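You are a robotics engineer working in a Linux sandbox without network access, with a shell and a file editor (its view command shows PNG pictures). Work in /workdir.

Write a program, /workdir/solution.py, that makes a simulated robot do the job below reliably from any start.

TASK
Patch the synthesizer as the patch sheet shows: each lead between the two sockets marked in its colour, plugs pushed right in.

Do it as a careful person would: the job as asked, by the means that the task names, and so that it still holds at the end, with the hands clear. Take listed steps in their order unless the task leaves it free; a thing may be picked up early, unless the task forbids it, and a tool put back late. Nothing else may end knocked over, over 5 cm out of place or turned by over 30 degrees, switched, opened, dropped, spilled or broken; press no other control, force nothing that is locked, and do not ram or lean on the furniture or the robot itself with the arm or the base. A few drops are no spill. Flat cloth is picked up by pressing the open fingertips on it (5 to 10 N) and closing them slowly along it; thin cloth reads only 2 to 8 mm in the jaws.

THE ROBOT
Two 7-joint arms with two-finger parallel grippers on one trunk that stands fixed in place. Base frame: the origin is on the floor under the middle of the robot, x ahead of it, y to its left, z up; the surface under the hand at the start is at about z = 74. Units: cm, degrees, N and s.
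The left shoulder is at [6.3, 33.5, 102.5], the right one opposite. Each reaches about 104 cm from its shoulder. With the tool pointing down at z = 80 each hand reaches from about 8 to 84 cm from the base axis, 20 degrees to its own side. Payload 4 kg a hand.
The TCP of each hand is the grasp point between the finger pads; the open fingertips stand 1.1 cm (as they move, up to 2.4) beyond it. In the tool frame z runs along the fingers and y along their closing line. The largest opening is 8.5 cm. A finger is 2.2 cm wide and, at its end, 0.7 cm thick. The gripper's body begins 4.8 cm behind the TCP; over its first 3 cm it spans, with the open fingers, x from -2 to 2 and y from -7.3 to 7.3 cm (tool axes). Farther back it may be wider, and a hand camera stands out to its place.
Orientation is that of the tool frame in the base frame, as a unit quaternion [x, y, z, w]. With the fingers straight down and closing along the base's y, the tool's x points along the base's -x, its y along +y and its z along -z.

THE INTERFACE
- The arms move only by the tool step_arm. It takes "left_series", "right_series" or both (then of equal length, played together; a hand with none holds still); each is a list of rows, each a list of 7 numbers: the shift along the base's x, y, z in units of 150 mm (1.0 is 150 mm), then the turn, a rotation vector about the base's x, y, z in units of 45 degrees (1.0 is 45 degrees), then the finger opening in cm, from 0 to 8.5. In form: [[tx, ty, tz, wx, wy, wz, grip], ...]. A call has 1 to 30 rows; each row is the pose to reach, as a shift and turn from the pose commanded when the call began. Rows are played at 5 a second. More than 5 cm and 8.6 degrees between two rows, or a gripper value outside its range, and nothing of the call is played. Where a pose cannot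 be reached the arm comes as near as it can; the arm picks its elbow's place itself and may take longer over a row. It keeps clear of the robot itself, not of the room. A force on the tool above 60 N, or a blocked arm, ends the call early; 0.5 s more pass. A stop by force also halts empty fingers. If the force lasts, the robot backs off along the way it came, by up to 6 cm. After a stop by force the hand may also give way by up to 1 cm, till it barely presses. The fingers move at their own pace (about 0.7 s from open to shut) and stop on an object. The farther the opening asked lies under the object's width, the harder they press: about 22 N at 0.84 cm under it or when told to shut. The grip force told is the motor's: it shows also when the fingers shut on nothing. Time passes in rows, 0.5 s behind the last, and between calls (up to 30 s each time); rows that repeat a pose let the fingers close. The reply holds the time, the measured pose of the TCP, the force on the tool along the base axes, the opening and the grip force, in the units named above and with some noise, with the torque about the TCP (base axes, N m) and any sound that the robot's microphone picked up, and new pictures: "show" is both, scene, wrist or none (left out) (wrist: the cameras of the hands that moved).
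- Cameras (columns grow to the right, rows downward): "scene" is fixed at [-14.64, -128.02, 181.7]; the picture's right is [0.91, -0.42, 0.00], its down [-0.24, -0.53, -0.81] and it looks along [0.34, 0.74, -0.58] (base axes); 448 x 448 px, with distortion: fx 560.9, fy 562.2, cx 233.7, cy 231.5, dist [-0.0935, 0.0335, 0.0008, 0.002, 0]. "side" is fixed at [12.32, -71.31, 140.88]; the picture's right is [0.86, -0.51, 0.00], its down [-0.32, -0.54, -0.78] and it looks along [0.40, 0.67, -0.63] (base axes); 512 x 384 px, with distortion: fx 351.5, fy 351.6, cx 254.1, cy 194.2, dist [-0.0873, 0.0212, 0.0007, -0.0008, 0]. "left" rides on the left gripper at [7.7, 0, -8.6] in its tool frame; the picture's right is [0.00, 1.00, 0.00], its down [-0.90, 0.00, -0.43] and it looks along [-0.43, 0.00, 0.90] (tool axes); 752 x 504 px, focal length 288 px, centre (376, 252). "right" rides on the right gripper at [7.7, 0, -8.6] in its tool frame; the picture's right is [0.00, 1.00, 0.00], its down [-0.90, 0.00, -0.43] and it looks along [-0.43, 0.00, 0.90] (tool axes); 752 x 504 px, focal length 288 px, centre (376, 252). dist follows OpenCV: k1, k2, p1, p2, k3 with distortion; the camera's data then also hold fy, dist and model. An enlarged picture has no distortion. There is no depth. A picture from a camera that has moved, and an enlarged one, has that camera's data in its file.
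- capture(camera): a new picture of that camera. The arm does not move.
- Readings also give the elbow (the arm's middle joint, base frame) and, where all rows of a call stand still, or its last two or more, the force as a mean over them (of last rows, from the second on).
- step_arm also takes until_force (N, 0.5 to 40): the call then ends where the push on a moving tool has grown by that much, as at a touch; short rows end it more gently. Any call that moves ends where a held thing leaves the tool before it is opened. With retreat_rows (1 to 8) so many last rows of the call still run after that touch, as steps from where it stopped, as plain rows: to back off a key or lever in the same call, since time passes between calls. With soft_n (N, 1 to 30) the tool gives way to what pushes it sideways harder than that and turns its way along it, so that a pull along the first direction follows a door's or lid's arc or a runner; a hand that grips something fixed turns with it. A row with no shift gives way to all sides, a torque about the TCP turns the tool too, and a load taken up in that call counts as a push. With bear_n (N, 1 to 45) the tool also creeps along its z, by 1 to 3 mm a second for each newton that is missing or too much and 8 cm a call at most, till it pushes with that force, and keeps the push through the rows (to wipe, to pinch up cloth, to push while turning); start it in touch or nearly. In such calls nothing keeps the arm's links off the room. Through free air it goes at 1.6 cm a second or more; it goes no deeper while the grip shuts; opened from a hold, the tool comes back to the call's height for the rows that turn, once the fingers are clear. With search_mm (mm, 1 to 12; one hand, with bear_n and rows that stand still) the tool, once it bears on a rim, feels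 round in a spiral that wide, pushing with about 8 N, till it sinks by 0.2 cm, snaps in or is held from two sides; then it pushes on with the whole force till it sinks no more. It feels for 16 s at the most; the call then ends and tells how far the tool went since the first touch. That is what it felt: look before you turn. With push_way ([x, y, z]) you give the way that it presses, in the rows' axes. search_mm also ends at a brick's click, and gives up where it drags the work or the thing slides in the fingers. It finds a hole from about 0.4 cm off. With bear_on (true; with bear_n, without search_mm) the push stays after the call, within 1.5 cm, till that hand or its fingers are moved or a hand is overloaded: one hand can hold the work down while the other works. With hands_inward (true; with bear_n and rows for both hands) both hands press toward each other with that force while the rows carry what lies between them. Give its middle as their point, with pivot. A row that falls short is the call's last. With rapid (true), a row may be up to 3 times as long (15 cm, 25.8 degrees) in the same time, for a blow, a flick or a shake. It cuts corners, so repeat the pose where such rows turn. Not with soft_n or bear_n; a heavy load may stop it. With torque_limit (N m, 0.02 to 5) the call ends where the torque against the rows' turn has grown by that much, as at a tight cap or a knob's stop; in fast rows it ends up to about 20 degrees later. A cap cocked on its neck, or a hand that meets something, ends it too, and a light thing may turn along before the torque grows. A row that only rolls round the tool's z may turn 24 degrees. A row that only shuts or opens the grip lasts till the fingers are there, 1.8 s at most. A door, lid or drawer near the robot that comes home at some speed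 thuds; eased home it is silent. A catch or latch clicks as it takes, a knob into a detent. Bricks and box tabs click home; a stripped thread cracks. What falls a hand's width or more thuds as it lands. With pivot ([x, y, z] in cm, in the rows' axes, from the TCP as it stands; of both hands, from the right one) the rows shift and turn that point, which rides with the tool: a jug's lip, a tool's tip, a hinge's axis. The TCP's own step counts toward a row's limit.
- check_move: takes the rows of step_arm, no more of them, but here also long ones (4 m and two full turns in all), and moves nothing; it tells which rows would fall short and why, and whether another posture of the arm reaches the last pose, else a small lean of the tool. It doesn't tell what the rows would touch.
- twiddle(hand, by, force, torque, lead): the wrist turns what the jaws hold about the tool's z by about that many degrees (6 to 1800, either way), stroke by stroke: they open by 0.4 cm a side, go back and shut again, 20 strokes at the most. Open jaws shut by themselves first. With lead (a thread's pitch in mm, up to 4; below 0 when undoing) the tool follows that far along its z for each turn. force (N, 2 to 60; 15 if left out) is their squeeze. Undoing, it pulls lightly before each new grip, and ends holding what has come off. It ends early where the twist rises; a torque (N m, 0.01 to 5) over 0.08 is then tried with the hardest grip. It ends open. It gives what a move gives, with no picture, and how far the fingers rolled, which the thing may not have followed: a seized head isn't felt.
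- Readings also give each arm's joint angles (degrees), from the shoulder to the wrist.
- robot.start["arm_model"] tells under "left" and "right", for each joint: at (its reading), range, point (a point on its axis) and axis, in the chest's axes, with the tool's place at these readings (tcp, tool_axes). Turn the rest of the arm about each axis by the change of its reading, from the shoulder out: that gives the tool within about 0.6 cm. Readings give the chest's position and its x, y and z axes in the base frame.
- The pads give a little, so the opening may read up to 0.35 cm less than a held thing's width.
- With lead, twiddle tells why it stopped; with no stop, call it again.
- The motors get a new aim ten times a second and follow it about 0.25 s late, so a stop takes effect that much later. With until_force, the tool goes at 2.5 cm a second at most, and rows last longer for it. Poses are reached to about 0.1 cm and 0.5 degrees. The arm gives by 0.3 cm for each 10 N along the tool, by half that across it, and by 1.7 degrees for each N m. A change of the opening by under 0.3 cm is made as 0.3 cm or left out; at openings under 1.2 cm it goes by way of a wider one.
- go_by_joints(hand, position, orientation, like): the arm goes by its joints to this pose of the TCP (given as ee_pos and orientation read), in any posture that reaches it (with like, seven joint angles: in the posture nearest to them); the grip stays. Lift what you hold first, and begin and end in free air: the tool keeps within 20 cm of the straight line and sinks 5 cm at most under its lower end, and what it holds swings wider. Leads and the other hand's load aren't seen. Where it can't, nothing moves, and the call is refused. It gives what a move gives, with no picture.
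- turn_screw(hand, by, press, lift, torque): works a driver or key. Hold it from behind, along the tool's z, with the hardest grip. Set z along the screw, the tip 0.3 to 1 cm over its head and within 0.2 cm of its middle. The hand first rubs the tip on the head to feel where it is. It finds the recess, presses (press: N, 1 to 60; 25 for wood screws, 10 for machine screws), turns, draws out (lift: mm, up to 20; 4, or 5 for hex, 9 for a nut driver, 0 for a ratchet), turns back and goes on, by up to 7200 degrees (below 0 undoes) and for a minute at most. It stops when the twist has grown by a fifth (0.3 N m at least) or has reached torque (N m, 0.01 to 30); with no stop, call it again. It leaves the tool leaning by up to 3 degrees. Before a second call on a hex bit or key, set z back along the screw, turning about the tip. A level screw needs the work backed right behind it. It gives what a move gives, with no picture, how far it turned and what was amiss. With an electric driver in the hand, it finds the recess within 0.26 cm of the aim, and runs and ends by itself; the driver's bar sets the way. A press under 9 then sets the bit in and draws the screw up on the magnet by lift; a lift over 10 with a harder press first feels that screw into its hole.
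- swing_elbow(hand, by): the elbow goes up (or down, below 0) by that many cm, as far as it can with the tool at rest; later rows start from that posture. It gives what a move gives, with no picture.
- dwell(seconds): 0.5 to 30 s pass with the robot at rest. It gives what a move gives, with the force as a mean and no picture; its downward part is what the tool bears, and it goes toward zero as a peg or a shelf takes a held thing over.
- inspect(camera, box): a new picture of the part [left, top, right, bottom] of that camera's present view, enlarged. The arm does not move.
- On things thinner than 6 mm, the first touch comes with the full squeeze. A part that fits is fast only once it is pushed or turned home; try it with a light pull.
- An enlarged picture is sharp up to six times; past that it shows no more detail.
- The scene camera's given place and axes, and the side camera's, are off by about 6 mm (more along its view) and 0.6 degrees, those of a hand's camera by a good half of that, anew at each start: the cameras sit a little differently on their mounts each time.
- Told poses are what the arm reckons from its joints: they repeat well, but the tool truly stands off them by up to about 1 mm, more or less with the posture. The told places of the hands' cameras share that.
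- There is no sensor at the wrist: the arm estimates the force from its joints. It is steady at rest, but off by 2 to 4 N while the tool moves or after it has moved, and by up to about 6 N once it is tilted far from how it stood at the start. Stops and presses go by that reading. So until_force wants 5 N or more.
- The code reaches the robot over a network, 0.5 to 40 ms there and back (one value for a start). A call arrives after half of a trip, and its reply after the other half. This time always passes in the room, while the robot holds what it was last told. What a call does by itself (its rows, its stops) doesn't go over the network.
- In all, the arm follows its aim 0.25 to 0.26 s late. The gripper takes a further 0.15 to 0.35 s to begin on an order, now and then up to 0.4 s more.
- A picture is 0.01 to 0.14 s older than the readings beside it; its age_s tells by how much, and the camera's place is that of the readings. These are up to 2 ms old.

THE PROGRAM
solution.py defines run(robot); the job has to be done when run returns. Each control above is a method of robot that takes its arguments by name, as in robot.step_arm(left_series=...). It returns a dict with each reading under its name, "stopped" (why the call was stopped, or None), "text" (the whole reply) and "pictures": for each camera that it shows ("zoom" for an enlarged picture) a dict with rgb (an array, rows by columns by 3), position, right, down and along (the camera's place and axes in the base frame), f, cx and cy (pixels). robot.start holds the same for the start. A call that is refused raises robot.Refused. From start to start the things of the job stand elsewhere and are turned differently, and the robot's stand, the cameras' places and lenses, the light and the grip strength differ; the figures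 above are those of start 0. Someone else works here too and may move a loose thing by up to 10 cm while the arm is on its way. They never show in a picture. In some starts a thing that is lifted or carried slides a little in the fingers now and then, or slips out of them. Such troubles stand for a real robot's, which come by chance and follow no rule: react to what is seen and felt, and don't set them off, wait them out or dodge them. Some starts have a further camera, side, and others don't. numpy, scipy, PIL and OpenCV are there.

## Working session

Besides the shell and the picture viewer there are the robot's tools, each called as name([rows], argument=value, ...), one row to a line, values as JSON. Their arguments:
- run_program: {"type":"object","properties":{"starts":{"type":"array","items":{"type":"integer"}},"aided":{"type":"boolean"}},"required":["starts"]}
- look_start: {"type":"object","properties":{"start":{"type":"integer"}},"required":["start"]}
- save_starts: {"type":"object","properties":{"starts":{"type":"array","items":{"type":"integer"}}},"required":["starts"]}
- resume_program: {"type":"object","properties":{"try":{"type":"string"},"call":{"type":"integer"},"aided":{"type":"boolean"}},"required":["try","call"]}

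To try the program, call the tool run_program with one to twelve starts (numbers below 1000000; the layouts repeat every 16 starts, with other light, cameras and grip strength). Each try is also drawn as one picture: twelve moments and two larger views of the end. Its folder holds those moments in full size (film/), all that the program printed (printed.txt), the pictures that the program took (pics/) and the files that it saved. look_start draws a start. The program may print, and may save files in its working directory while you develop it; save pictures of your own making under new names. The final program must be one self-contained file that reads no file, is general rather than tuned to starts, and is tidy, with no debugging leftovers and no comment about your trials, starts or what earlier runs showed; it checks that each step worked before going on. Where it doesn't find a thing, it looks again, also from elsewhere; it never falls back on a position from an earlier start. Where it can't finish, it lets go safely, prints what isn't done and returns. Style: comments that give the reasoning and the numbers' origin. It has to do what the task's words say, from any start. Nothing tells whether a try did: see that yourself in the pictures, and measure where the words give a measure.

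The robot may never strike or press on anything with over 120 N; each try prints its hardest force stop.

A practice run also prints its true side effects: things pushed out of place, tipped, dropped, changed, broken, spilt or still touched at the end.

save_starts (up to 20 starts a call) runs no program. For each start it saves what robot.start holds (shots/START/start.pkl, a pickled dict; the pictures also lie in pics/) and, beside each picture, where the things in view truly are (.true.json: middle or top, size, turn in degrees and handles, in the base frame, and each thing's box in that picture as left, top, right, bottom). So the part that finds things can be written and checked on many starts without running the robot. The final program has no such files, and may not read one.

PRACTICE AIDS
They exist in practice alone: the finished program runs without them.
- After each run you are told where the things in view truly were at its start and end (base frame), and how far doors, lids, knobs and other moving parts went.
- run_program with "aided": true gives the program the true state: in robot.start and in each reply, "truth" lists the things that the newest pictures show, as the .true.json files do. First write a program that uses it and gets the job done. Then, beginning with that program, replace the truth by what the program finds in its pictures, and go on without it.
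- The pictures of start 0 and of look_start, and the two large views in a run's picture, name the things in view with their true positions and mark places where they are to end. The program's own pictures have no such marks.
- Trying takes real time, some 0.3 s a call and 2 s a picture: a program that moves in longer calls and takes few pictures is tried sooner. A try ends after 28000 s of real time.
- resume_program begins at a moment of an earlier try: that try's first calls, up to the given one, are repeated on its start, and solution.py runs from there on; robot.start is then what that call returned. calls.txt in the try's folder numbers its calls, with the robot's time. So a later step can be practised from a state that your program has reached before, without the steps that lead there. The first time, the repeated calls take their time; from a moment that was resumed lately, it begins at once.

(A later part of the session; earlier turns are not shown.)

run_program(starts=[54,56,61,64,66,69,70,72,74,77,79,80])

```text
start 54: the program ran to its end; ended at 1066 s after 457 calls; force stops 0; side effects: none; picture: runs/046_start54/film.png
truly, at the start (base frame, cm): red patch lead middle [37.5, -26.9, 74.3]; red plug middle [26.9, -30.8, 74.7], turned -80.0 degrees; red plug middle [26.2, -26.9, 74.7], turned 100.0 degrees; yellow patch lead middle [43.7, -10.0, 74.3]; yellow plug middle [32.6, -12.0, 74.7], turned -90.0 degrees; yellow plug middle [32.6, -8.0, 74.7], turned 90.0 degrees; green patch lead middle [49.7, -2.7, 74.3]; green plug middle [38.5, -4.1, 74.7], turned -93.0 degrees; green plug middle [38.7, -0.2, 74.7], turned 88.0 degrees; blue patch lead middle [51.1, -36.4, 74.3]; blue plug middle [39.9, -37.8, 74.7], turned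 -93.0 degrees; blue plug middle [40.0, -33.9, 74.7], turned 88.0 degrees; purple patch lead middle [44.2, -17.6, 74.3]; purple plug middle [33.0, -19.3, 74.7], turned -92.0 degrees; purple plug middle [33.1, -15.3, 74.7], turned 89.0 degrees; synthesizer envelope knob middle [47.5, 12.7, 80.0], turned to 135.0 degrees (shut 0.0, open 270.0)
truly, at the end (base frame, cm): red patch lead middle [37.1, 24.3, 84.2]; red plug middle [38.9, 34.9, 79.9], turned -175.0 degrees; red plug middle [41.9, 13.3, 79.9], turned -47.0 degrees; yellow patch lead middle [36.1, 26.4, 82.9]; yellow plug middle [38.4, 29.6, 79.9], turned -176.0 degrees; yellow plug middle [43.0, 23.8, 79.9], turned -18.0 degrees; green patch lead middle [35.7, 22.1, 82.5]; green plug middle [37.8, 24.3, 79.9], turned -178.0 degrees; green plug middle [42.4, 18.5, 79.9], turned -18.0 degrees; blue patch lead middle [35.4, 13.6, 83.0]; blue plug middle [37.3, 19.1, 79.9], turned -173.0 degrees; blue plug middle [41.4, 8.0, 79.9], turned -41.0 degrees; purple patch lead middle [39.6, 9.2, 88.9]; purple plug middle [36.2, 8.5, 79.9], turned -64.0 degrees; purple plug middle [36.7, 13.8, 79.9], turned -173.0 degrees; synthesizer amp knob middle [46.9, 7.4, 80.0], turned to 135.0 degrees (shut 0.0, open 270.0)
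truly, parts that move: synthesizer envelope knob turns from 0 (shut) to 270 (open) degrees: 135 at the start, 135 to 135 on the way, 135 at the end; synthesizer tone knob turns from 0 (shut) to 270 (open) degrees: 135 at the start, 135 to 135 on the way, 135 at the end; synthesizer filter knob turns from 0 (shut) to 270 (open) degrees: 135 at the start, 135 to 135 on the way, 135 at the end; synthesizer clock knob turns from 0 (shut) to 270 (open) degrees: 135 at the start, 135 to 135 on the way, 135 at the end; synthesizer amp knob turns from 0 (shut) to 270 (open) degrees: 135 at the start, 135 to 135 on the way, 135 at the end; synthesizer wobble knob turns from 0 (shut) to 270 (open) degrees: 135 at the start, 135 to 135 on the way, 135 at the end
Done: 5 leads are patched as the sheet shows.

start 56: the program ran to its end; ended at 1102 s after 475 calls; force stops 0; side effects: none; picture: runs/046_start56/film.png
truly, at the start (base frame, cm): red patch lead middle [54.0, -32.2, 74.3]; red plug middle [43.0, -29.8, 74.7], turned -117.0 degrees; red plug middle [44.5, -26.1, 74.7], turned 68.0 degrees; yellow patch lead middle [43.7, -10.0, 74.3]; yellow plug middle [32.6, -12.0, 74.7], turned -90.0 degrees; yellow plug middle [32.6, -8.0, 74.7], turned 90.0 degrees; green patch lead middle [40.5, 4.2, 74.3]; green plug middle [31.8, -3.1, 74.7], turned -58.0 degrees; green plug middle [29.8, 0.2, 74.7], turned 122.0 degrees; blue patch lead middle [40.4, -32.3, 74.3]; blue plug middle [31.2, -38.8, 74.7], turned -65.0 degrees; blue plug middle [29.5, -35.2, 74.7], turned 116.0 degrees; purple patch lead middle [44.4, -17.8, 74.3]; purple plug middle [33.3, -19.3, 74.7], turned -93.0 degrees; purple plug middle [33.4, -15.4, 74.7], turned 88.0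 degrees; synthesizer amp knob middle [48.5, 12.9, 80.1], turned to 135.0 degrees (shut 0.0, open 270.0)
truly, at the end (base frame, cm): red patch lead middle [38.2, 27.4, 87.2]; red plug middle [41.6, 16.5, 79.9], turned -28.0 degrees; red plug middle [31.0, 35.5, 79.9], turned -170.0 degrees; yellow patch lead middle [38.6, 31.6, 85.6]; yellow plug middle [38.8, 26.7, 79.9], turned 1.0 degrees; yellow plug middle [32.4, 30.4, 79.9], turned -170.0 degrees; green patch lead middle [38.4, 25.8, 86.8]; green plug middle [40.2, 21.5, 79.9], turned -58.0 degrees; green plug middle [33.8, 25.3, 79.9], turned -139.0 degrees; blue patch lead middle [41.5, 16.8, 88.1]; blue plug middle [43.1, 11.3, 79.9], turned -23.0 degrees; blue plug middle [35.2, 20.2, 79.9], turned -170.0 degrees; purple patch lead middle [40.6, 12.1, 89.0]; purple plug middle [38.0, 10.0, 79.9], turned -39.0 degrees; purple plug middle [36.6, 15.1, 79.9], turned -179.0 degrees; synthesizer amp knob middle [48.4, 12.8, 80.0], turned to 135.0 degrees (shut 0.0, open 270.0)
truly, parts that move: synthesizer amp knob turns from 0 (shut) to 270 (open) degrees: 135 at the start, 135 to 135 on the way, 135 at the end; synthesizer filter knob turns from 0 (shut) to 270 (open) degrees: 135 at the start, 135 to 135 on the way, 135 at the end; synthesizer tone knob turns from 0 (shut) to 270 (open) degrees: 135 at the start, 135 to 135 on the way, 135 at the end; synthesizer envelope knob turns from 0 (shut) to 270 (open) degrees: 135 at the start, 135 to 135 on the way, 135 at the end; synthesizer clock knob turns from 0 (shut) to 270 (open) degrees: 135 at the start, 135 to 135 on the way, 135 at the end; synthesizer wobble knob turns from 0 (shut) to 270 (open) degrees: 135 at the start, 135 to 135 on the way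, 135 at the end
Done: 5 leads are patched as the sheet shows.

start 61: the program ran to its end; ended at 1124 s after 489 calls; force stops 0; side effects: none; picture: runs/046_start61/film.png
truly, at the start (base frame, cm): red patch lead middle [48.7, -27.8, 74.3]; red plug middle [37.8, -30.8, 74.7], turned -86.0 degrees; red plug middle [37.5, -26.8, 74.7], turned 95.0 degrees; yellow patch lead middle [43.7, -9.9, 74.3]; yellow plug middle [32.6, -12.0, 74.7], turned -90.0 degrees; yellow plug middle [32.6, -8.0, 74.7], turned 90.0 degrees; green patch lead middle [53.3, -0.8, 74.3]; green plug middle [42.8, -4.9, 74.7], turned -79.0 degrees; green plug middle [42.0, -1.0, 74.7], turned 101.0 degrees; blue patch lead middle [49.7, -35.8, 74.3]; blue plug middle [38.7, -38.1, 74.7], turned -89.0 degrees; blue plug middle [38.6, -34.2, 74.7], turned 92.0 degrees; purple patch lead middle [43.7, -16.8, 74.3]; purple plug middle [32.6, -18.8, 74.7], turned -90.0 degrees; purple plug middle [32.6, -14.8, 74.7], turned 90.0 degrees; synthesizer amp knob middle [47.3, 10.1, 80.0], turned to 135.0 degrees (shut 0.0, open 270.0)
truly, at the end (base frame, cm): red patch lead middle [36.3, 25.6, 84.9]; red plug middle [36.4, 36.5, 79.9], turned -174.0 degrees; red plug middle [41.7, 15.3, 79.9], turned -43.0 degrees; yellow patch lead middle [34.4, 29.0, 83.3]; yellow plug middle [36.4, 31.2, 79.9], turned 164.0 degrees; yellow plug middle [41.6, 25.9, 79.9], turned -10.0 degrees; green patch lead middle [34.5, 23.0, 82.8]; green plug middle [36.4, 25.9, 79.9], turned -177.0 degrees; green plug middle [41.6, 20.6, 79.9], turned -12.0 degrees; blue patch lead middle [43.0, 16.9, 86.5]; blue plug middle [41.7, 10.0, 79.9], turned -29.0 degrees; blue plug middle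 [36.4, 20.6, 79.9], turned -171.0 degrees; purple patch lead middle [39.7, 11.2, 88.9]; purple plug middle [36.5, 10.0, 79.9], turned -57.0 degrees; purple plug middle [36.5, 15.3, 79.9], turned -174.0 degrees; synthesizer clock knob middle [47.2, 36.6, 80.0], turned to 135.0 degrees (shut 0.0, open 270.0)
truly, parts that move: synthesizer amp knob turns from 0 (shut) to 270 (open) degrees: 135 at the start, 135 to 135 on the way, 135 at the end; synthesizer filter knob turns from 0 (shut) to 270 (open) degrees: 135 at the start, 135 to 135 on the way, 135 at the end; synthesizer envelope knob turns from 0 (shut) to 270 (open) degrees: 135 at the start, 135 to 135 on the way, 135 at the end; synthesizer tone knob turns from 0 (shut) to 270 (open) degrees: 135 at the start, 135 to 135 on the way, 135 at the end; synthesizer clock knob turns from 0 (shut) to 270 (open) degrees: 135 at the start, 135 to 135 on the way, 135 at the end; synthesizer wobble knob turns from 0 (shut) to 270 (open) degrees: 135 at the start, 135 to 135 on the way, 135 at the end
Done: 5 leads are patched as the sheet shows.

start 64: the program ran to its end; ended at 1058 s after 458 calls; force stops 0; side effects: none; picture: runs/046_start64/film.png
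truly, at the start (base frame, cm): red patch lead middle [54.5, -33.8, 74.4]; red plug middle [43.3, -35.6, 74.7], turned -92.0 degrees; red plug middle [43.5, -31.7, 74.7], turned 88.0 degrees; yellow patch lead middle [48.7, -15.0, 74.3]; yellow plug middle [37.6, -17.0, 74.7], turned -90.0 degrees; yellow plug middle [37.6, -13.0, 74.7], turned 90.0 degrees; green patch lead middle [45.9, -7.5, 74.3]; green plug middle [34.8, -9.7, 74.7], turned -89.0 degrees; green plug middle [34.7, -5.8, 74.7], turned 92.0 degrees; blue patch lead middle [52.6, -40.5, 74.3]; blue plug middle [41.6, -42.9, 74.7], turned -86.0 degrees; blue plug middle [41.4, -39.0, 74.7], turned 94.0 degrees; purple patch lead middle [55.0, -20.9, 74.3]; purple plug middle [44.4, -24.6, 74.7], turned -81.0 degrees; purple plug middle [43.7, -20.7, 74.7], turned 99.0 degrees; synthesizer amp knob middle [46.8, 5.2, 80.0], turned to 135.0 degrees (shut 0.0, open 270.0)
truly, at the end (base frame, cm): red patch lead middle [41.1, 23.5, 84.7]; red plug middle [44.1, 33.7, 79.9], turned 180.0 degrees; red plug middle [43.0, 11.9, 79.9], turned -53.0 degrees; yellow patch lead middle [39.8, 25.8, 82.9]; yellow plug middle [42.6, 28.7, 79.9], turned -178.0 degrees; yellow plug middle [46.0, 22.1, 79.9], turned -25.0 degrees; green patch lead middle [47.3, 21.0, 86.6]; green plug middle [44.5, 17.0, 79.9], turned -27.0 degrees; green plug middle [41.1, 23.6, 79.9], turned -175.0 degrees; blue patch lead middle [36.6, 13.4, 83.0]; blue plug middle [39.5, 18.5, 79.9], turned 178.0 degrees; blue plug middle [41.4, 6.9, 79.9], turned -47.0 degrees; purple patch lead middle [33.9, 12.7, 82.4]; purple plug middle [38.0, 13.4, 79.9], turned -176.0 degrees; purple plug middle [36.5, 8.3, 79.9], turned -74.0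 degrees; synthesizer tone knob middle [51.4, 20.4, 80.0], turned to 135.0 degrees (shut 0.0, open 270.0)
truly, parts that move: synthesizer amp knob turns from 0 (shut) to 270 (open) degrees: 135 at the start, 135 to 135 on the way, 135 at the end; synthesizer tone knob turns from 0 (shut) to 270 (open) degrees: 135 at the start, 135 to 135 on the way, 135 at the end; synthesizer filter knob turns from 0 (shut) to 270 (open) degrees: 135 at the start, 135 to 135 on the way, 135 at the end; synthesizer envelope knob turns from 0 (shut) to 270 (open) degrees: 135 at the start, 135 to 135 on the way, 135 at the end; synthesizer clock knob turns from 0 (shut) to 270 (open) degrees: 135 at the start, 135 to 135 on the way, 135 at the end; synthesizer wobble knob turns from 0 (shut) to 270 (open) degrees: 135 at the start, 135 to 135 on the way, 135 at the end
Done: 5 leads are patched as the sheet shows.

start 66: the program ran to its end; ended at 1059 s after 457 calls; force stops 0; side effects: none; picture: runs/046_start66/film.png
truly, at the start (base frame, cm): red patch lead middle [53.0, -32.2, 74.3]; red plug middle [42.2, -35.4, 74.7], turned -84.0 degrees; red plug middle [41.8, -31.5, 74.7], turned 97.0 degrees; yellow patch lead middle [48.7, -15.0, 74.3]; yellow plug middle [37.6, -17.0, 74.7], turned -90.0 degrees; yellow plug middle [37.6, -13.0, 74.7], turned 90.0 degrees; green patch lead middle [45.5, -7.9, 74.3]; green plug middle [34.4, -10.0, 74.7], turned -90.0 degrees; green plug middle [34.3, -6.0, 74.7], turned 91.0 degrees; blue patch lead middle [49.5, -41.3, 74.3]; blue plug middle [38.4, -43.5, 74.7], turned -89.0 degrees; blue plug middle [38.4, -39.5, 74.7], turned 91.0 degrees; purple patch lead middle [47.2, -23.3, 74.3]; purple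 plug middle [35.9, -24.3, 74.7], turned -96.0 degrees; purple plug middle [36.3, -20.3, 74.7], turned 85.0 degrees; synthesizer amp knob middle [44.5, 5.6, 80.0], turned to 135.0 degrees (shut 0.0, open 270.0)
truly, at the end (base frame, cm): red patch lead middle [40.5, 22.3, 88.0]; red plug middle [39.9, 11.8, 79.9], turned -50.0 degrees; red plug middle [38.5, 33.5, 79.9], turned -174.0 degrees; yellow patch lead middle [44.2, 26.6, 86.1]; yellow plug middle [41.8, 22.2, 79.9], turned -23.0 degrees; yellow plug middle [37.6, 28.3, 79.9], turned -170.0 degrees; green patch lead middle [34.2, 19.9, 83.0]; green plug middle [36.7, 23.1, 79.9], turned -177.0 degrees; green plug middle [40.8, 17.0, 79.9], turned -20.0 degrees; blue patch lead middle [33.4, 12.5, 83.0]; blue plug middle [35.7, 17.9, 79.9], turned -175.0 degrees; blue plug middle [39.0, 6.5, 79.9], turned -43.0 degrees; purple patch lead middle [30.8, 11.7, 82.3]; purple plug middle [34.8, 12.7, 79.9], turned -176.0 degrees; purple plug middle [33.9, 7.5, 79.9], turned -67.0 degrees; synthesizer amp knob middle [44.5, 5.6, 80.0], turned to 135.0 degrees (shut 0.0, open 270.0)
truly, parts that move: synthesizer amp knob turns from 0 (shut) to 270 (open) degrees: 135 at the start, 135 to 135 on the way, 135 at the end; synthesizer tone knob turns from 0 (shut) to 270 (open) degrees: 135 at the start, 135 to 135 on the way, 135 at the end; synthesizer filter knob turns from 0 (shut) to 270 (open) degrees: 135 at the start, 135 to 135 on the way, 135 at the end; synthesizer envelope knob turns from 0 (shut) to 270 (open) degrees: 135 at the start, 135 to 135 on the way, 135 at the end; synthesizer clock knob turns from 0 (shut) to 270 (open) degrees: 135 at the start, 135 to 135 on the way, 135 at the end;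 synthesizer wobble knob turns from 0 (shut) to 270 (open) degrees: 135 at the start, 135 to 135 on the way, 135 at the end
Done: 5 leads are patched as the sheet shows.

start 69: the program ran to its end; ended at 1101 s after 473 calls; force stops 0; side effects: none; picture: runs/046_start69/film.png
truly, at the start (base frame, cm): red patch lead middle [47.5, -20.1, 74.3]; red plug middle [36.1, -20.6, 74.7], turned -100.0 degrees; red plug middle [36.9, -16.7, 74.7], turned 80.0 degrees; yellow patch lead middle [43.7, 0.0, 74.3]; yellow plug middle [32.6, -2.0, 74.7], turned -90.0 degrees; yellow plug middle [32.6, 2.0, 74.7], turned 90.0 degrees; green patch lead middle [51.7, 10.4, 74.3]; green plug middle [41.4, 5.8, 74.7], turned -76.0 degrees; green plug middle [40.4, 9.6, 74.7], turned 104.0 degrees; blue patch lead middle [48.7, -26.8, 74.4]; blue plug middle [37.6, -28.4, 74.7], turned -90.0 degrees; blue plug middle [37.6, -24.4, 74.7], turned 90.0 degrees; purple patch lead middle [43.7, -6.8, 74.3]; purple plug middle [32.6, -8.8, 74.7], turned -90.0 degrees; purple plug middle [32.6, -4.8, 74.7], turned 90.0 degrees; synthesizer amp knob middle [47.3, 23.1, 80.0], turned to 135.0 degrees (shut 0.0, open 270.0)
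truly, at the end (base frame, cm): red patch lead middle [30.8, 33.2, 85.1]; red plug middle [26.8, 43.0, 79.9], turned -179.0 degrees; red plug middle [40.1, 25.7, 79.9], turned -10.0 degrees; yellow patch lead middle [33.2, 39.9, 86.0]; yellow plug middle [35.8, 35.4, 79.9], turned 14.0 degrees; yellow plug middle [28.9, 38.1, 79.9], turned -173.0 degrees; green patch lead middle [29.9, 31.3, 82.9]; green plug middle [31.0, 33.3, 79.9], turned 179.0 degrees; green plug middle [37.9, 30.5, 79.9], turned 12.0 degrees; blue patch lead middle [33.8, 23.4, 83.0]; blue plug middle [33.2, 28.4, 79.9], turned -174.0 degrees; blue plug middle [42.2, 20.8, 79.9], turned -12.0 degrees; purple patch lead middle [40.4, 21.1, 87.8]; purple plug middle [37.4, 18.7, 79.9], turned -30.0 degrees; purple plug middle [35.3, 23.6, 79.9], turned -179.0 degrees; synthesizer wobble knob middle [38.8, 42.5, 80.0], turned to 135.0 degrees (shut 0.0, open 270.0)
truly, parts that move: synthesizer amp knob turns from 0 (shut) to 270 (open) degrees: 135 at the start, 135 to 135 on the way, 135 at the end; synthesizer filter knob turns from 0 (shut) to 270 (open) degrees: 135 at the start, 135 to 135 on the way, 135 at the end; synthesizer tone knob turns from 0 (shut) to 270 (open) degrees: 135 at the start, 135 to 135 on the way, 135 at the end; synthesizer envelope knob turns from 0 (shut) to 270 (open) degrees: 135 at the start, 135 to 135 on the way, 135 at the end; synthesizer clock knob turns from 0 (shut) to 270 (open) degrees: 135 at the start, 135 to 135 on the way, 135 at the end; synthesizer wobble knob turns from 0 (shut) to 270 (open) degrees: 135 at the start, 135 to 135 on the way, 135 at the end
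Done: 5 leads are patched as the sheet shows.

start 70: the program ran to its end; ended at 1283 s after 551 calls; force stops 0; side effects: none; picture: runs/046_start70/film.png
truly, at the start (base frame, cm): red patch lead middle [37.5, -26.9, 74.3]; red plug middle [26.9, -30.8, 74.7], turned -80.0 degrees; red plug middle [26.2, -26.9, 74.7], turned 100.0 degrees; yellow patch lead middle [43.7, -10.0, 74.3]; yellow plug middle [32.6, -12.0, 74.7], turned -90.0 degrees; yellow plug middle [32.6, -8.0, 74.7], turned 90.0 degrees; green patch lead middle [49.7, -2.7, 74.3]; green plug middle [38.5, -4.1, 74.7], turned -93.0 degrees; green plug middle [38.7, -0.2, 74.7], turned 88.0 degrees; blue patch lead middle [51.1, -36.4, 74.3]; blue plug middle [39.9, -37.8, 74.7], turned -93.0 degrees; blue plug middle [40.0, -33.9, 74.7], turned 88.0 degrees; purple patch lead middle [44.2, -17.6, 74.3]; purple plug middle [33.0, -19.3, 74.7], turned -92.0 degrees; purple plug middle [33.1, -15.3, 74.7], turned 89.0 degrees; synthesizer envelope knob middle [47.5, 12.7, 80.0], turned to 135.0 degrees (shut 0.0, open 270.0)
truly, at the end (base frame, cm): red patch lead middle [40.1, 23.8, 82.8]; red plug middle [38.9, 34.9, 79.9], turned -173.0 degrees; red plug middle [41.9, 13.3, 79.9], turned -152.0 degrees; yellow patch lead middle [44.9, 28.9, 85.0]; yellow plug middle [43.0, 23.8, 79.9], turned -23.0 degrees; yellow plug middle [38.4, 29.6, 79.9], turned -160.0 degrees; green patch lead middle [35.6, 21.1, 83.0]; green plug middle [37.8, 24.3, 79.9], turned -174.0 degrees; green plug middle [42.4, 18.5, 79.9], turned -21.0 degrees; blue patch lead middle [35.4, 13.7, 83.0]; blue plug middle [37.3, 19.1, 79.9], turned -173.0 degrees; blue plug middle [41.4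, 8.0, 79.9], turned -40.0 degrees; purple patch lead middle [32.8, 12.5, 82.3]; purple plug middle [36.7, 13.8, 79.9], turned -170.0 degrees; purple plug middle [36.2, 8.5, 79.9], turned -66.0 degrees; synthesizer clock knob middle [49.7, 33.8, 80.0], turned to 135.0 degrees (shut 0.0, open 270.0)
truly, parts that move: synthesizer envelope knob turns from 0 (shut) to 270 (open) degrees: 135 at the start, 135 to 135 on the way, 135 at the end; synthesizer tone knob turns from 0 (shut) to 270 (open) degrees: 135 at the start, 135 to 135 on the way, 135 at the end; synthesizer filter knob turns from 0 (shut) to 270 (open) degrees: 135 at the start, 135 to 135 on the way, 135 at the end; synthesizer clock knob turns from 0 (shut) to 270 (open) degrees: 135 at the start, 135 to 135 on the way, 135 at the end; synthesizer amp knob turns from 0 (shut) to 270 (open) degrees: 135 at the start, 135 to 135 on the way, 135 at the end; synthesizer wobble knob turns from 0 (shut) to 270 (open) degrees: 135 at the start, 135 to 135 on the way, 135 at the end
Done: 5 leads are patched as the sheet shows.

start 72: the program ran to its end; ended at 1943 s after 915 calls; force stops 0; side effects: none; picture: runs/046_start72/film.png
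truly, at the start (base frame, cm): red patch lead middle [54.0, -32.2, 74.3]; red plug middle [43.0, -29.8, 74.7], turned -117.0 degrees; red plug middle [44.5, -26.1, 74.7], turned 68.0 degrees; yellow patch lead middle [43.7, -10.0, 74.3]; yellow plug middle [32.6, -12.0, 74.7], turned -90.0 degrees; yellow plug middle [32.6, -8.0, 74.7], turned 90.0 degrees; green patch lead middle [40.5, 4.2, 74.3]; green plug middle [31.8, -3.1, 74.7], turned -58.0 degrees; green plug middle [29.8, 0.2, 74.7], turned 122.0 degrees; blue patch lead middle [40.4, -32.3, 74.3]; blue plug middle [31.2, -38.8, 74.7], turned -65.0 degrees; blue plug middle [29.5, -35.2, 74.7], turned 116.0 degrees; purple patch lead middle [44.4, -17.8, 74.3]; purple plug middle [33.2, -19.4, 74.7], turned -93.0 degrees; purple plug middle [33.4, -15.4, 74.7], turned 88.0 degrees; synthesizer amp knob middle [48.5, 12.8, 80.1], turned to 135.0 degrees (shut 0.0, open 270.0)
truly, at the end (base frame, cm): red patch lead middle [37.4, 25.9, 88.2]; red plug middle [41.7, 16.4, 79.9], turned -30.0 degrees; red plug middle [31.0, 35.4, 79.9], turned -166.0 degrees; yellow patch lead middle [31.2, 27.5, 83.2]; yellow plug middle [32.4, 30.3, 79.9], turned -174.0 degrees; yellow plug middle [38.9, 26.6, 79.9], turned 3.0 degrees; green patch lead middle [38.7, -12.6, 75.2]; green plug middle [42.6, -4.9, 75.0], turned -74.0 degrees; green plug middle [42.6, -6.4, 74.7], turned -60.0 degrees; blue patch lead middle [35.8, 14.6, 83.1]; blue plug middle [35.3, 20.1, 79.9], turned -171.0 degrees; blue plug middle [43.2, 11.3, 79.9], turned -20.0 degrees; purple patch lead middle [33.2, 13.1, 82.7]; purple plug middle [36.8, 15.0, 79.9], turned -170.0 degrees; purple plug middle [38.2, 9.9, 79.9], turned -44.0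 degrees; synthesizer amp knob middle [48.6, 12.8, 80.0], turned to 135.0 degrees (shut 0.0, open 270.0)
truly, parts that move: synthesizer amp knob turns from 0 (shut) to 270 (open) degrees: 135 at the start, 135 to 135 on the way, 135 at the end; synthesizer filter knob turns from 0 (shut) to 270 (open) degrees: 135 at the start, 135 to 135 on the way, 135 at the end; synthesizer envelope knob turns from 0 (shut) to 270 (open) degrees: 135 at the start, 135 to 135 on the way, 135 at the end; synthesizer tone knob turns from 0 (shut) to 270 (open) degrees: 135 at the start, 135 to 135 on the way, 135 at the end; synthesizer clock knob turns from 0 (shut) to 270 (open) degrees: 135 at the start, 135 to 135 on the way, 135 at the end; synthesizer wobble knob turns from 0 (shut) to 270 (open) degrees: 135 at the start, 135 to 135 on the way, 135 at the end
Not done: the green lead is not patched.

start 74: the program ran to its end; ended at 1073 s after 464 calls; force stops 0; side effects: none; picture: runs/046_start74/film.png
truly, at the start (base frame, cm): red patch lead middle [44.4, -18.1, 74.3]; red plug middle [33.3, -20.5, 74.7], turned -90.0 degrees; red plug middle [33.3, -16.5, 74.7], turned 91.0 degrees; yellow patch lead middle [43.7, -0.2, 74.3]; yellow plug middle [32.6, -2.0, 74.7], turned -90.0 degrees; yellow plug middle [32.6, 2.0, 74.7], turned 90.0 degrees; green patch lead middle [45.8, 6.2, 74.4]; green plug middle [34.5, 5.4, 74.7], turned -98.0 degrees; green plug middle [35.0, 9.3, 74.7], turned 82.0 degrees; blue patch lead middle [49.2, -24.0, 74.4]; blue plug middle [38.9, -28.6, 74.7], turned -75.0 degrees; blue plug middle [37.9, -24.8, 74.7], turned 105.0 degrees; purple patch lead middle [43.7, -6.9, 74.3]; purple plug middle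 [32.6, -8.8, 74.7], turned -90.0 degrees; purple plug middle [32.6, -4.8, 74.7], turned 90.0 degrees; synthesizer amp knob middle [49.4, 19.9, 80.0], turned to 135.0 degrees (shut 0.0, open 270.0)
truly, at the end (base frame, cm): red patch lead middle [35.7, 33.6, 84.6]; red plug middle [34.4, 44.2, 79.9], turned -177.0 degrees; red plug middle [43.0, 24.2, 79.9], turned -26.0 degrees; yellow patch lead middle [33.7, 36.0, 83.0]; yellow plug middle [35.3, 39.0, 79.9], turned -180.0 degrees; yellow plug middle [41.3, 34.6, 79.9], turned 3.0 degrees; green patch lead middle [34.6, 31.4, 82.7]; green plug middle [36.1, 33.7, 79.9], turned -179.0 degrees; green plug middle [42.1, 29.4, 79.9], turned 6.0 degrees; blue patch lead middle [36.8, 22.9, 83.2]; blue plug middle [37.0, 28.5, 79.9], turned -176.0 degrees; blue plug middle [43.9, 18.9, 79.9], turned -25.0 degrees; purple patch lead middle [34.1, 21.5, 82.7]; purple plug middle [37.9, 23.3, 79.9], turned -175.0 degrees; purple plug middle [38.8, 18.1, 79.9], turned -47.0 degrees; synthesizer envelope knob middle [48.6, 25.1, 80.0], turned to 135.0 degrees (shut 0.0, open 270.0)
truly, parts that move: synthesizer amp knob turns from 0 (shut) to 270 (open) degrees: 135 at the start, 135 to 135 on the way, 135 at the end; synthesizer envelope knob turns from 0 (shut) to 270 (open) degrees: 135 at the start, 135 to 135 on the way, 135 at the end; synthesizer filter knob turns from 0 (shut) to 270 (open) degrees: 135 at the start, 135 to 135 on the way, 135 at the end; synthesizer tone knob turns from 0 (shut) to 270 (open) degrees: 135 at the start, 135 to 135 on the way, 135 at the end; synthesizer clock knob turns from 0 (shut) to 270 (open) degrees: 135 at the start, 135 to 135 on the way, 135 at the end; synthesizer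 wobble knob turns from 0 (shut) to 270 (open) degrees: 135 at the start, 135 to 135 on the way, 135 at the end
Done: 5 leads are patched as the sheet shows.

start 77: the program ran to its end; ended at 1104 s after 471 calls; force stops 0; side effects: none; picture: runs/046_start77/film.png
truly, at the start (base frame, cm): red patch lead middle [48.7, -27.8, 74.3]; red plug middle [37.8, -30.8, 74.7], turned -86.0 degrees; red plug middle [37.5, -26.8, 74.7], turned 95.0 degrees; yellow patch lead middle [43.7, -9.9, 74.3]; yellow plug middle [32.6, -12.0, 74.7], turned -90.0 degrees; yellow plug middle [32.6, -8.0, 74.7], turned 90.0 degrees; green patch lead middle [53.3, -0.8, 74.3]; green plug middle [42.8, -4.9, 74.7], turned -79.0 degrees; green plug middle [42.0, -1.0, 74.7], turned 101.0 degrees; blue patch lead middle [49.7, -35.8, 74.3]; blue plug middle [38.7, -38.1, 74.7], turned -89.0 degrees; blue plug middle [38.6, -34.2, 74.7], turned 92.0 degrees; purple patch lead middle [43.7, -16.8, 74.3]; purple plug middle [32.6, -18.8, 74.7], turned -90.0 degrees; purple plug middle [32.6, -14.8, 74.7], turned 90.0 degrees; synthesizer amp knob middle [47.3, 10.1, 80.0], turned to 135.0 degrees (shut 0.0, open 270.0)
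truly, at the end (base frame, cm): red patch lead middle [40.0, 25.7, 88.2]; red plug middle [41.7, 15.3, 79.9], turned -44.0 degrees; red plug middle [36.4, 36.5, 79.9], turned -167.0 degrees; yellow patch lead middle [42.7, 31.2, 85.4]; yellow plug middle [41.6, 25.9, 79.9], turned -15.0 degrees; yellow plug middle [36.4, 31.2, 79.9], turned -169.0 degrees; green patch lead middle [34.5, 22.6, 82.9]; green plug middle [36.4, 25.9, 79.9], turned -171.0 degrees; green plug middle [41.6, 20.6, 79.9], turned -17.0 degrees; blue patch lead middle [35.1, 15.2, 83.0]; blue plug middle [36.5, 20.6, 79.9], turned -177.0 degrees; blue plug middle [41.7, 10.0, 79.9], turned -30.0 degrees; purple patch lead middle [32.7, 13.9, 82.4]; purple plug middle [36.5, 15.3, 79.9], turned -173.0 degrees; purple plug middle [36.5, 10.0, 79.9], turned -60.0 degrees; synthesizer filter knob middle [47.3, 20.7, 80.0], turned to 135.0 degrees (shut 0.0, open 270.0)
truly, parts that move: synthesizer amp knob turns from 0 (shut) to 270 (open) degrees: 135 at the start, 135 to 135 on the way, 135 at the end; synthesizer filter knob turns from 0 (shut) to 270 (open) degrees: 135 at the start, 135 to 135 on the way, 135 at the end; synthesizer envelope knob turns from 0 (shut) to 270 (open) degrees: 135 at the start, 135 to 135 on the way, 135 at the end; synthesizer tone knob turns from 0 (shut) to 270 (open) degrees: 135 at the start, 135 to 135 on the way, 135 at the end; synthesizer clock knob turns from 0 (shut) to 270 (open) degrees: 135 at the start, 135 to 135 on the way, 135 at the end; synthesizer wobble knob turns from 0 (shut) to 270 (open) degrees: 135 at the start, 135 to 135 on the way, 135 at the end
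Done: 5 leads are patched as the sheet shows.

start 79: the program ran to its end; ended at 1039 s after 449 calls; force stops 0; side effects: none; picture: runs/046_start79/film.png
truly, at the start (base frame, cm): red patch lead middle [54.6, -33.3, 74.3]; red plug middle [43.7, -36.2, 74.7], turned -86.0 degrees; red plug middle [43.4, -32.2, 74.7], turned 95.0 degrees; yellow patch lead middle [48.7, -15.0, 74.3]; yellow plug middle [37.6, -17.0, 74.7], turned -90.0 degrees; yellow plug middle [37.6, -13.0, 74.7], turned 90.0 degrees; green patch lead middle [49.9, -0.2, 74.4]; green plug middle [40.2, -6.0, 74.7], turned -68.0 degrees; green plug middle [38.7, -2.4, 74.7], turned 113.0 degrees; blue patch lead middle [53.7, -41.4, 74.3]; blue plug middle [42.6, -43.4, 74.7], turned -90.0 degrees; blue plug middle [42.6, -39.4, 74.7], turned 90.0 degrees; purple patch lead middle [48.7, -21.8, 74.3]; purple plug middle [37.6, -23.8, 74.7], turned -90.0 degrees; purple plug middle [37.6, -19.8, 74.7], turned 90.0 degrees; synthesizer amp knob middle [54.2, 7.8, 80.1], turned to 135.0 degrees (shut 0.0, open 270.0)
truly, at the end (base frame, cm): red patch lead middle [45.8, 22.9, 88.0]; red plug middle [48.1, 12.6, 79.9], turned -35.0 degrees; red plug middle [41.1, 33.2, 79.9], turned -178.0 degrees; yellow patch lead middle [48.1, 28.1, 85.6]; yellow plug middle [47.2, 23.1, 79.9], turned -13.0 degrees; yellow plug middle [41.5, 27.9, 79.9], turned -159.0 degrees; green patch lead middle [40.1, 19.4, 82.9]; green plug middle [42.0, 22.7, 79.9], turned 176.0 degrees; green plug middle [47.6, 17.8, 79.9], turned 24.0 degrees; blue patch lead middle [41.5, 12.2, 83.0]; blue plug middle [42.5, 17.4, 79.9], turned -180.0 degrees; blue plug middle [48.6, 7.3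, 79.9], turned -28.0 degrees; purple patch lead middle [46.4, 8.2, 89.0]; purple plug middle [43.4, 6.8, 79.9], turned -56.0 degrees; purple plug middle [42.9, 12.1, 79.9], turned -166.0 degrees; synthesizer amp knob middle [54.2, 7.8, 80.0], turned to 135.0 degrees (shut 0.0, open 270.0)
truly, parts that move: synthesizer amp knob turns from 0 (shut) to 270 (open) degrees: 135 at the start, 135 to 135 on the way, 135 at the end; synthesizer tone knob turns from 0 (shut) to 270 (open) degrees: 135 at the start, 135 to 135 on the way, 135 at the end; synthesizer filter knob turns from 0 (shut) to 270 (open) degrees: 135 at the start, 135 to 135 on the way, 135 at the end; synthesizer envelope knob turns from 0 (shut) to 270 (open) degrees: 135 at the start, 135 to 135 on the way, 135 at the end; synthesizer clock knob turns from 0 (shut) to 270 (open) degrees: 135 at the start, 135 to 135 on the way, 135 at the end; synthesizer wobble knob turns from 0 (shut) to 270 (open) degrees: 135 at the start, 135 to 135 on the way, 135 at the end
Done: 5 leads are patched as the sheet shows.

start 80: the program ran to its end; ended at 1043 s after 446 calls; force stops 0; side effects: none; picture: runs/046_start80/film.png
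truly, at the start (base frame, cm): red patch lead middle [54.5, -33.8, 74.4]; red plug middle [43.3, -35.6, 74.7], turned -92.0 degrees; red plug middle [43.5, -31.7, 74.7], turned 88.0 degrees; yellow patch lead middle [48.7, -15.0, 74.3]; yellow plug middle [37.6, -17.0, 74.7], turned -90.0 degrees; yellow plug middle [37.6, -13.0, 74.7], turned 90.0 degrees; green patch lead middle [45.9, -7.5, 74.3]; green plug middle [34.8, -9.8, 74.7], turned -89.0 degrees; green plug middle [34.7, -5.8, 74.7], turned 92.0 degrees; blue patch lead middle [52.6, -40.5, 74.3]; blue plug middle [41.6, -42.9, 74.7], turned -86.0 degrees; blue plug middle [41.3, -39.0, 74.7], turned 94.0 degrees; purple patch lead middle [55.0, -20.9, 74.3]; purple plug middle [44.3, -24.6, 74.7], turned -81.0 degrees; purple plug middle [43.7, -20.7, 74.7], turned 99.0 degrees; synthesizer amp knob middle [46.8, 5.2, 80.0], turned to 135.0 degrees (shut 0.0, open 270.0)
truly, at the end (base frame, cm): red patch lead middle [41.3, 23.4, 83.9]; red plug middle [44.1, 33.7, 79.9], turned -175.0 degrees; red plug middle [43.0, 11.9, 79.9], turned -56.0 degrees; yellow patch lead middle [48.5, 26.0, 87.6]; yellow plug middle [46.0, 22.1, 79.9], turned -32.0 degrees; yellow plug middle [42.6, 28.6, 79.9], turned -166.0 degrees; green patch lead middle [46.8, 20.9, 87.9]; green plug middle [44.5, 17.0, 79.9], turned -37.0 degrees; green plug middle [41.1, 23.6, 79.9], turned -163.0 degrees; blue patch lead middle [36.6, 13.3, 83.0]; blue plug middle [39.5, 18.5, 79.9], turned -171.0 degrees; blue plug middle [41.4, 6.8, 79.9], turned -54.0 degrees; purple patch lead middle [39.8, 8.3, 89.0]; purple plug middle [36.5, 8.3, 79.9], turned -78.0 degrees; purple plug middle [38.0, 13.4, 79.9], turned -166.0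 degrees; synthesizer amp knob middle [46.8, 5.2, 80.0], turned to 135.0 degrees (shut 0.0, open 270.0)
truly, parts that move: synthesizer amp knob turns from 0 (shut) to 270 (open) degrees: 135 at the start, 135 to 135 on the way, 135 at the end; synthesizer tone knob turns from 0 (shut) to 270 (open) degrees: 135 at the start, 135 to 135 on the way, 135 at the end; synthesizer filter knob turns from 0 (shut) to 270 (open) degrees: 135 at the start, 135 to 135 on the way, 135 at the end; synthesizer envelope knob turns from 0 (shut) to 270 (open) degrees: 135 at the start, 135 to 135 on the way, 135 at the end; synthesizer clock knob turns from 0 (shut) to 270 (open) degrees: 135 at the start, 135 to 135 on the way, 135 at the end; synthesizer wobble knob turns from 0 (shut) to 270 (open) degrees: 135 at the start, 135 to 135 on the way, 135 at the end
Done: 5 leads are patched as the sheet shows.
```

```bash
cd /workdir/dev; cat p6_task.py | tail -n +521
```

```text
            raise Trouble("the way down to the socket is blocked")
        self.insert(colour, socket)

    def sight_socket(self, socket):
        """The hole from close by. If a cable hides its ring, the other sockets serve."""
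        hole = self.panel.socket(socket)
        view = self.left.look_closely(hole + 2 * UP, 5)
        pixel = find_ring(view, hole)
        TRUTH(None, self.left.plug)
        if pixel is not None:
            LOG('  ring', view.on_level(pixel, hole[2]) - hole)
            return view.on_level(pixel, hole[2])
        LOG('  ring None')
        if self.follow_panel() > 1:
            raise Trouble("the synthesizer has been moved")
        return self.panel.socket(socket)

    def feel_tip(self, spot):
        """Touch the bare panel with the pin. The camera tells the tip's direction
        well but not its distance; the touch tells that to 0.1 cm."""
        left = self.left
        left.go(self.upright(spot + 1.2 * UP, left.yaw), pace=1, touch=8)
        touched = not left.shift(-2.6 * UP, pace=0.2, touch=5)
        ray = left.plug.tip - left.position - left.axes @ CAMERA_PLACE
        error = ray * (spot[2] - left.plug.tip[2]) / ray[2]
        LOG('  touch', error, left.held.tip)
        left.shift(0.8 * UP)
        if not touched or abs(error[2]) > 1.1:
            raise Trouble("the pin did not touch the panel where it should")
        left.held.tip += error @ left.axes

    def insert(self, colour, socket):
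        """From 3 cm above the socket until the plug has snapped in."""
        left = self.left
        hole = self.sight_socket(socket)
        self.feel_tip(hole - 1.7 * heading(left.yaw + self.choice(0, 120, 240)))

        def depth():
            return hole[2] - left.plug.tip[2]

        left.go(self.upright(hole + 0.6 * UP, left.yaw), pace=1)
        # The pin slides in freely by 0.9 cm. Only then is it safe to push hard.
        left.shift(-2.6 * UP, pace=0.2, touch=6)
        LOG('  depth', depth())
        if depth() < 0.6:
            left.rest(3, bear_n=8, search_mm=6, push_way=[0, 0, -1])
            LOG('  searched', depth(), left.plug.tip - hole)
        if depth() < 0.6:
            raise Trouble("the pin did not find the socket")
        if not self.push_home(hole):
            raise Trouble("the plug did not snap in")
        self.plugs[socket] = colour
        left.let_go()
        self.withdraw()

    def push(self, hole):
        """Down until the fingertips are all but on the panel. That is 0.7 cm past
        home, which the arm's give (0.3 cm for 10 N) turns into a firm push that
        cannot grow hard. Returns whether the plug was heard to snap in."""
        left = self.left
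        left.move([*left.position[:2], hole[2] + finger_drop(left.lean) + 0.1], pace=0.25, touch=40)
        LOG('  pushed', hole[2] - left.plug.tip[2])
        return self.rig.heard("snap")

    def push_home(self, hole):
        """Without a snap the plug is askew or has slid in the fingers. Let go,
        it is stood upright by its socket, ready for a new grip."""
        left = self.left
        for _ in range(3):
            if self.push(hole):
                return True
            left.set_grip(2.5)
            left.go(self.upright(hole - 1.5 * UP, left.yaw), pace=1)
            if left.set_grip(0) < BARREL_RADIUS:
                break
        return False

    def withdraw(self):
        """Take the left hand up and out of the loops. A tall loop can catch on
        the palm or a knuckle. Then the hand comes down until it just clears the
        knobs, and steps aside so that the slack loop springs off."""
        left = self.left
        level = self.panel.origin[2]
        low = left.pose()
        low[2] += max(0, level + KNOB_HEIGHT + 0.4 - left.lowest)
        # With a plug in the hand the cable may allow no more than 13 cm.
        height = level + (24 if left.held is None else 13)
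        for step, way, twist in ((0, 0, 0), (5, 0, 0), (5, 180, 0), (5, 90, 40), (5, -90, -40),
                                 (8, 45, -40), (8, -45, 40), (8, 135, 40), (8, -135, -40)):
            if step:
                LOG('  unhook', step, way, twist)
                left.move([*left.position[:2], low[2]], touch=10)
                left.go(low, touch=10)
                left.go(low + np.append(step * heading(low[3] + way), (twist, 0)), pace=0.5, touch=8)
            if (left.shift(-5 * left.axes[:, 2], touch=8)
                    and left.go(left.within_reach(left.pose([*left.position[:2], height])), touch=8)):
                return
        raise Stuck("the left hand is caught in a loop")

    # ----- When a step fails -------------------------------------------------
    def grip_standing(self, colour, socket):
        """Take a plug that stands in its socket with the left hand."""
        left = self.left
        yaw = self.way_in(colour, socket)
        self.park_right()
        left.grip = 3.0
        left.travel(self.panel.socket(socket) + 24 * UP, yaw)
        self.follow_panel()
        plug = seated(self.panel.socket(socket))
        along = attitude(yaw, SLANT)[:, 2]
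        place = plug.at(GRIP_ON_BARREL) - PAD * along
        left.move(place - 7 * along, yaw, SLANT, touch=10)
        if not left.move(place, pace=0.6, touch=9) or abs(left.set_grip(0) - 2 * BARREL_RADIUS) > 0.2:
            left.let_go()
            raise Trouble("the plug in the socket could not be gripped")
        left.hold(plug, GRIP_ON_BARREL)

    def unplug(self, colour):
        """The other plug has fallen, perhaps among the others. Pulling this one
        out again lets the lead hang free, as after the first hand-over."""
        socket = self.filled(colour)[0]
        self.grip_standing(colour, socket)
        out = False
        try:
            out = self.left.shift(4.5 * UP, pace=0.3, touch=35)
        finally:
            if out or self.rig.heard("pop"):
                del self.plugs[socket]
            else:
                self.left.let_go()
        if socket in self.plugs:
            raise Trouble("the plug does not come out")

    def press_again(self, colour, socket):
        """Push on a plug that has been drawn part of the way out."""
        self.grip_standing(colour, socket)
        self.push(self.panel.socket(socket))
        self.left.let_go()
        self.withdraw()

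    def lay_down(self, colour, hand):
        """Put a hanging lead on the table beside the case, drawing it out on the way
        down so that its plugs lie apart. The right hand reaches its old place."""
        self.lift(hand)
        spot = np.array([max(self.panel.point(CASE[1], CASE[2])[0] + 5, 34), self.station()[1], self.table])
        if hand is self.right:
            spot[1] = min(spot[1], self.left_at[colour][1])
        hand.travel(spot + (10, 0, HANGING + 3), 150)
        hand.shift(-8 * UP, touch=8)
        hand.move(spot + (3 + hand.position[2] - hand.lowest) * UP, touch=8)
        hand.shift(-2.5 * UP, pace=0.5, touch=6)
        hand.let_go()
        self.left_at[colour] = spot[:2]
        hand.shift(28 * UP, touch=10)

    def back_off(self):
        """After a failed step: note what has slipped, and lift low hands clear."""
        left, right = self.left, self.right
        for hand in (left, right):
            hand.rest(4)
            hand.mind_elbow()
            if hand.held is not None and hand.opening < 0.4:
                hand.let_go()
        level = self.panel.origin[2]
        if left.held is not None and left.lowest < level:   # its pin may stick in a socket
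            left.shift((level + 1 - left.lowest) * UP, pace=0.5, touch=25)
        if left.position[2] < level + 12:
            self.withdraw()
        if right.held is None and right.position[2] < self.table + 28:
            right.shift(-8 * right.axes[:, 2])
            right.travel(np.append(right.position[:2], self.table + 30), right.yaw, min(right.lean, 45))
        for hand in (left, right):
            if hand.held is None:
                hand.unwind()

    def start_afresh(self, colour):
        """A step keeps failing with this grip, so give the grip up."""
        holding = [hand for hand in (self.left, self.right) if hand.held is not None]
        if len(holding) == 2:
            # The right hand goes so high that the freed plug swings clear of the table.
            self.rig.move({self.right: self.right.pose(self.station(), *GIVING),
                           self.left: self.left.pose(self.station() + (0, 15, -10), 180, -5)})
            self.left.let_go()
            self.left.shift(-8 * self.left.axes[:, 2])
            self.park_left()
        elif holding and self.filled(colour):
            holding[0].let_go()     # it hangs on its cable
            self.back_off()
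        elif holding:
            (self.park_right if holding[0] is self.left else self.park_left)()
            self.lay_down(colour, holding[0])

    # ----- The whole ---------------------------------------------------------
    def filled(self, colour):
        return [socket for socket in self.patch[colour] if socket in self.plugs]

    def unfinished(self):
        return [colour for colour in self.patch if len(self.filled(colour)) < 2]

    def next_step(self, colour):
        """What follows from which hands hold a plug and how many plugs are in."""
        plugs_in = len(self.filled(colour))
        if plugs_in == 2:
            return None
        if self.left.held is not None:
            if plugs_in:
                return self.plug_second
            return self.catch if self.right.held is None else self.plug_first
        if self.right.held is not None:
            return self.hand_over_second if plugs_in else self.hand_over_first
        return self.unplug if plugs_in else self.pick

    def attempt(self, step, *arguments):
        """Whether a step worked; if not, say why."""
        try:
            LOG('STEP', *arguments, step.__name__)
            step(*arguments)
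        except Trouble as trouble:
            LOG('TROUBLE', *arguments, trouble)
            self.failures += 1
            return False
        return True

    def patch_lead(self, colour):
        failures = collections.Counter()
        while ((step := self.next_step(colour)) and failures.total() < LEAD_TRIES
               and self.failures < JOB_TRIES):
            self.retry = failures[step]
            if not self.attempt(step, colour):
                failures[step] += 1
                self.attempt(self.back_off)
                if self.next_step(colour) == step and failures[step] % STEP_TRIES == 0:
                    self.attempt(self.start_afresh, colour)
        self.empty_hands(colour)

    def empty_hands(self, colour):
        """Put down a lead that could not be patched; let go only if that fails too."""
        for _ in range(4):
            if self.left.held is not None or self.right.held is not None:
                self.attempt(self.start_afresh, colour)
        for hand in (self.left, self.right):
            if hand.held is not None:
                self.attempt(hand.let_go)

    def inspect(self):
        """Look at every plug again, since a later cable may have tugged at it.
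        Cables hide some from any one side, so the hand goes round until it has
        seen each barrel meet the panel. Sockets found empty are struck off."""
        self.park_right()
        self.left.grip = 8.5
        self.park_left()
        self.follow_panel()
        doubtful, bare = set(self.plugs), set()
        for yaw in np.roll([150, 60, 200, 105, 30, 175], -self.retry):
            if not doubtful:
                break
            spot = np.mean([self.panel.socket(socket) for socket in doubtful], 0)
            self.left.aim(spot, yaw, 22, 36)
            view = self.left.look_closely(spot, 14)
            for socket in sorted(doubtful):
                colour, hole = self.plugs[socket], self.panel.socket(socket)
                front = barrel_front(view, colour, seated(hole))
                # A plug that is right in reads within 0.1 cm of the panel.
                if front is not None and abs(front - PIN_END) < 0.25:
                    doubtful.remove(socket)
                elif find_ring(view, hole) is not None and not stands_in(view, colour, hole):
                    bare.add(socket)
            LOG('  gaps', yaw, doubtful, bare)
        for socket in doubtful & bare:
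            del self.plugs[socket]
        self.raised = sorted(doubtful - bare)

    def patch_all(self):
        """Patch, inspect and mend, until nothing is amiss or the rounds are used up.
        Returns whether the last inspection could be made."""
        for rounds in range(ROUNDS):
            for socket in self.raised:
                if not self.attempt(self.press_again, self.plugs[socket], socket):
                    self.attempt(self.left.let_go)
                    self.attempt(self.back_off)
            for colour in self.unfinished():
                self.patch_lead(colour)
            self.retry = rounds
            inspected = self.attempt(self.inspect)
            if inspected and not self.raised and not self.unfinished():
                break
            self.attempt(self.back_off)
        return inspected


def run(robot):
    job = Job(robot)
    for job.retry in range(4):
        if job.attempt(job.survey):
            break
    else:
        print("Not done: the synthesizer and its patch sheet could not be made out.")
        return
    amiss = []
    try:
        if not job.patch_all():
            amiss.append("the plugs could not be checked at the end")
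    except Stuck as reason:
        amiss.append(reason)
        for hand in (job.left, job.right):
            job.attempt(hand.let_go)
    amiss += [f"the {colour} lead is not patched" for colour in job.unfinished()]
    amiss += [f"a {job.plugs[socket]} plug does not look right in" for socket in job.raised]
    for what in amiss:
        print(f"Not done: {what}.")
    if not amiss:
        print(f"Done: {len(job.patch)} leads are patched as the sheet shows.")
```

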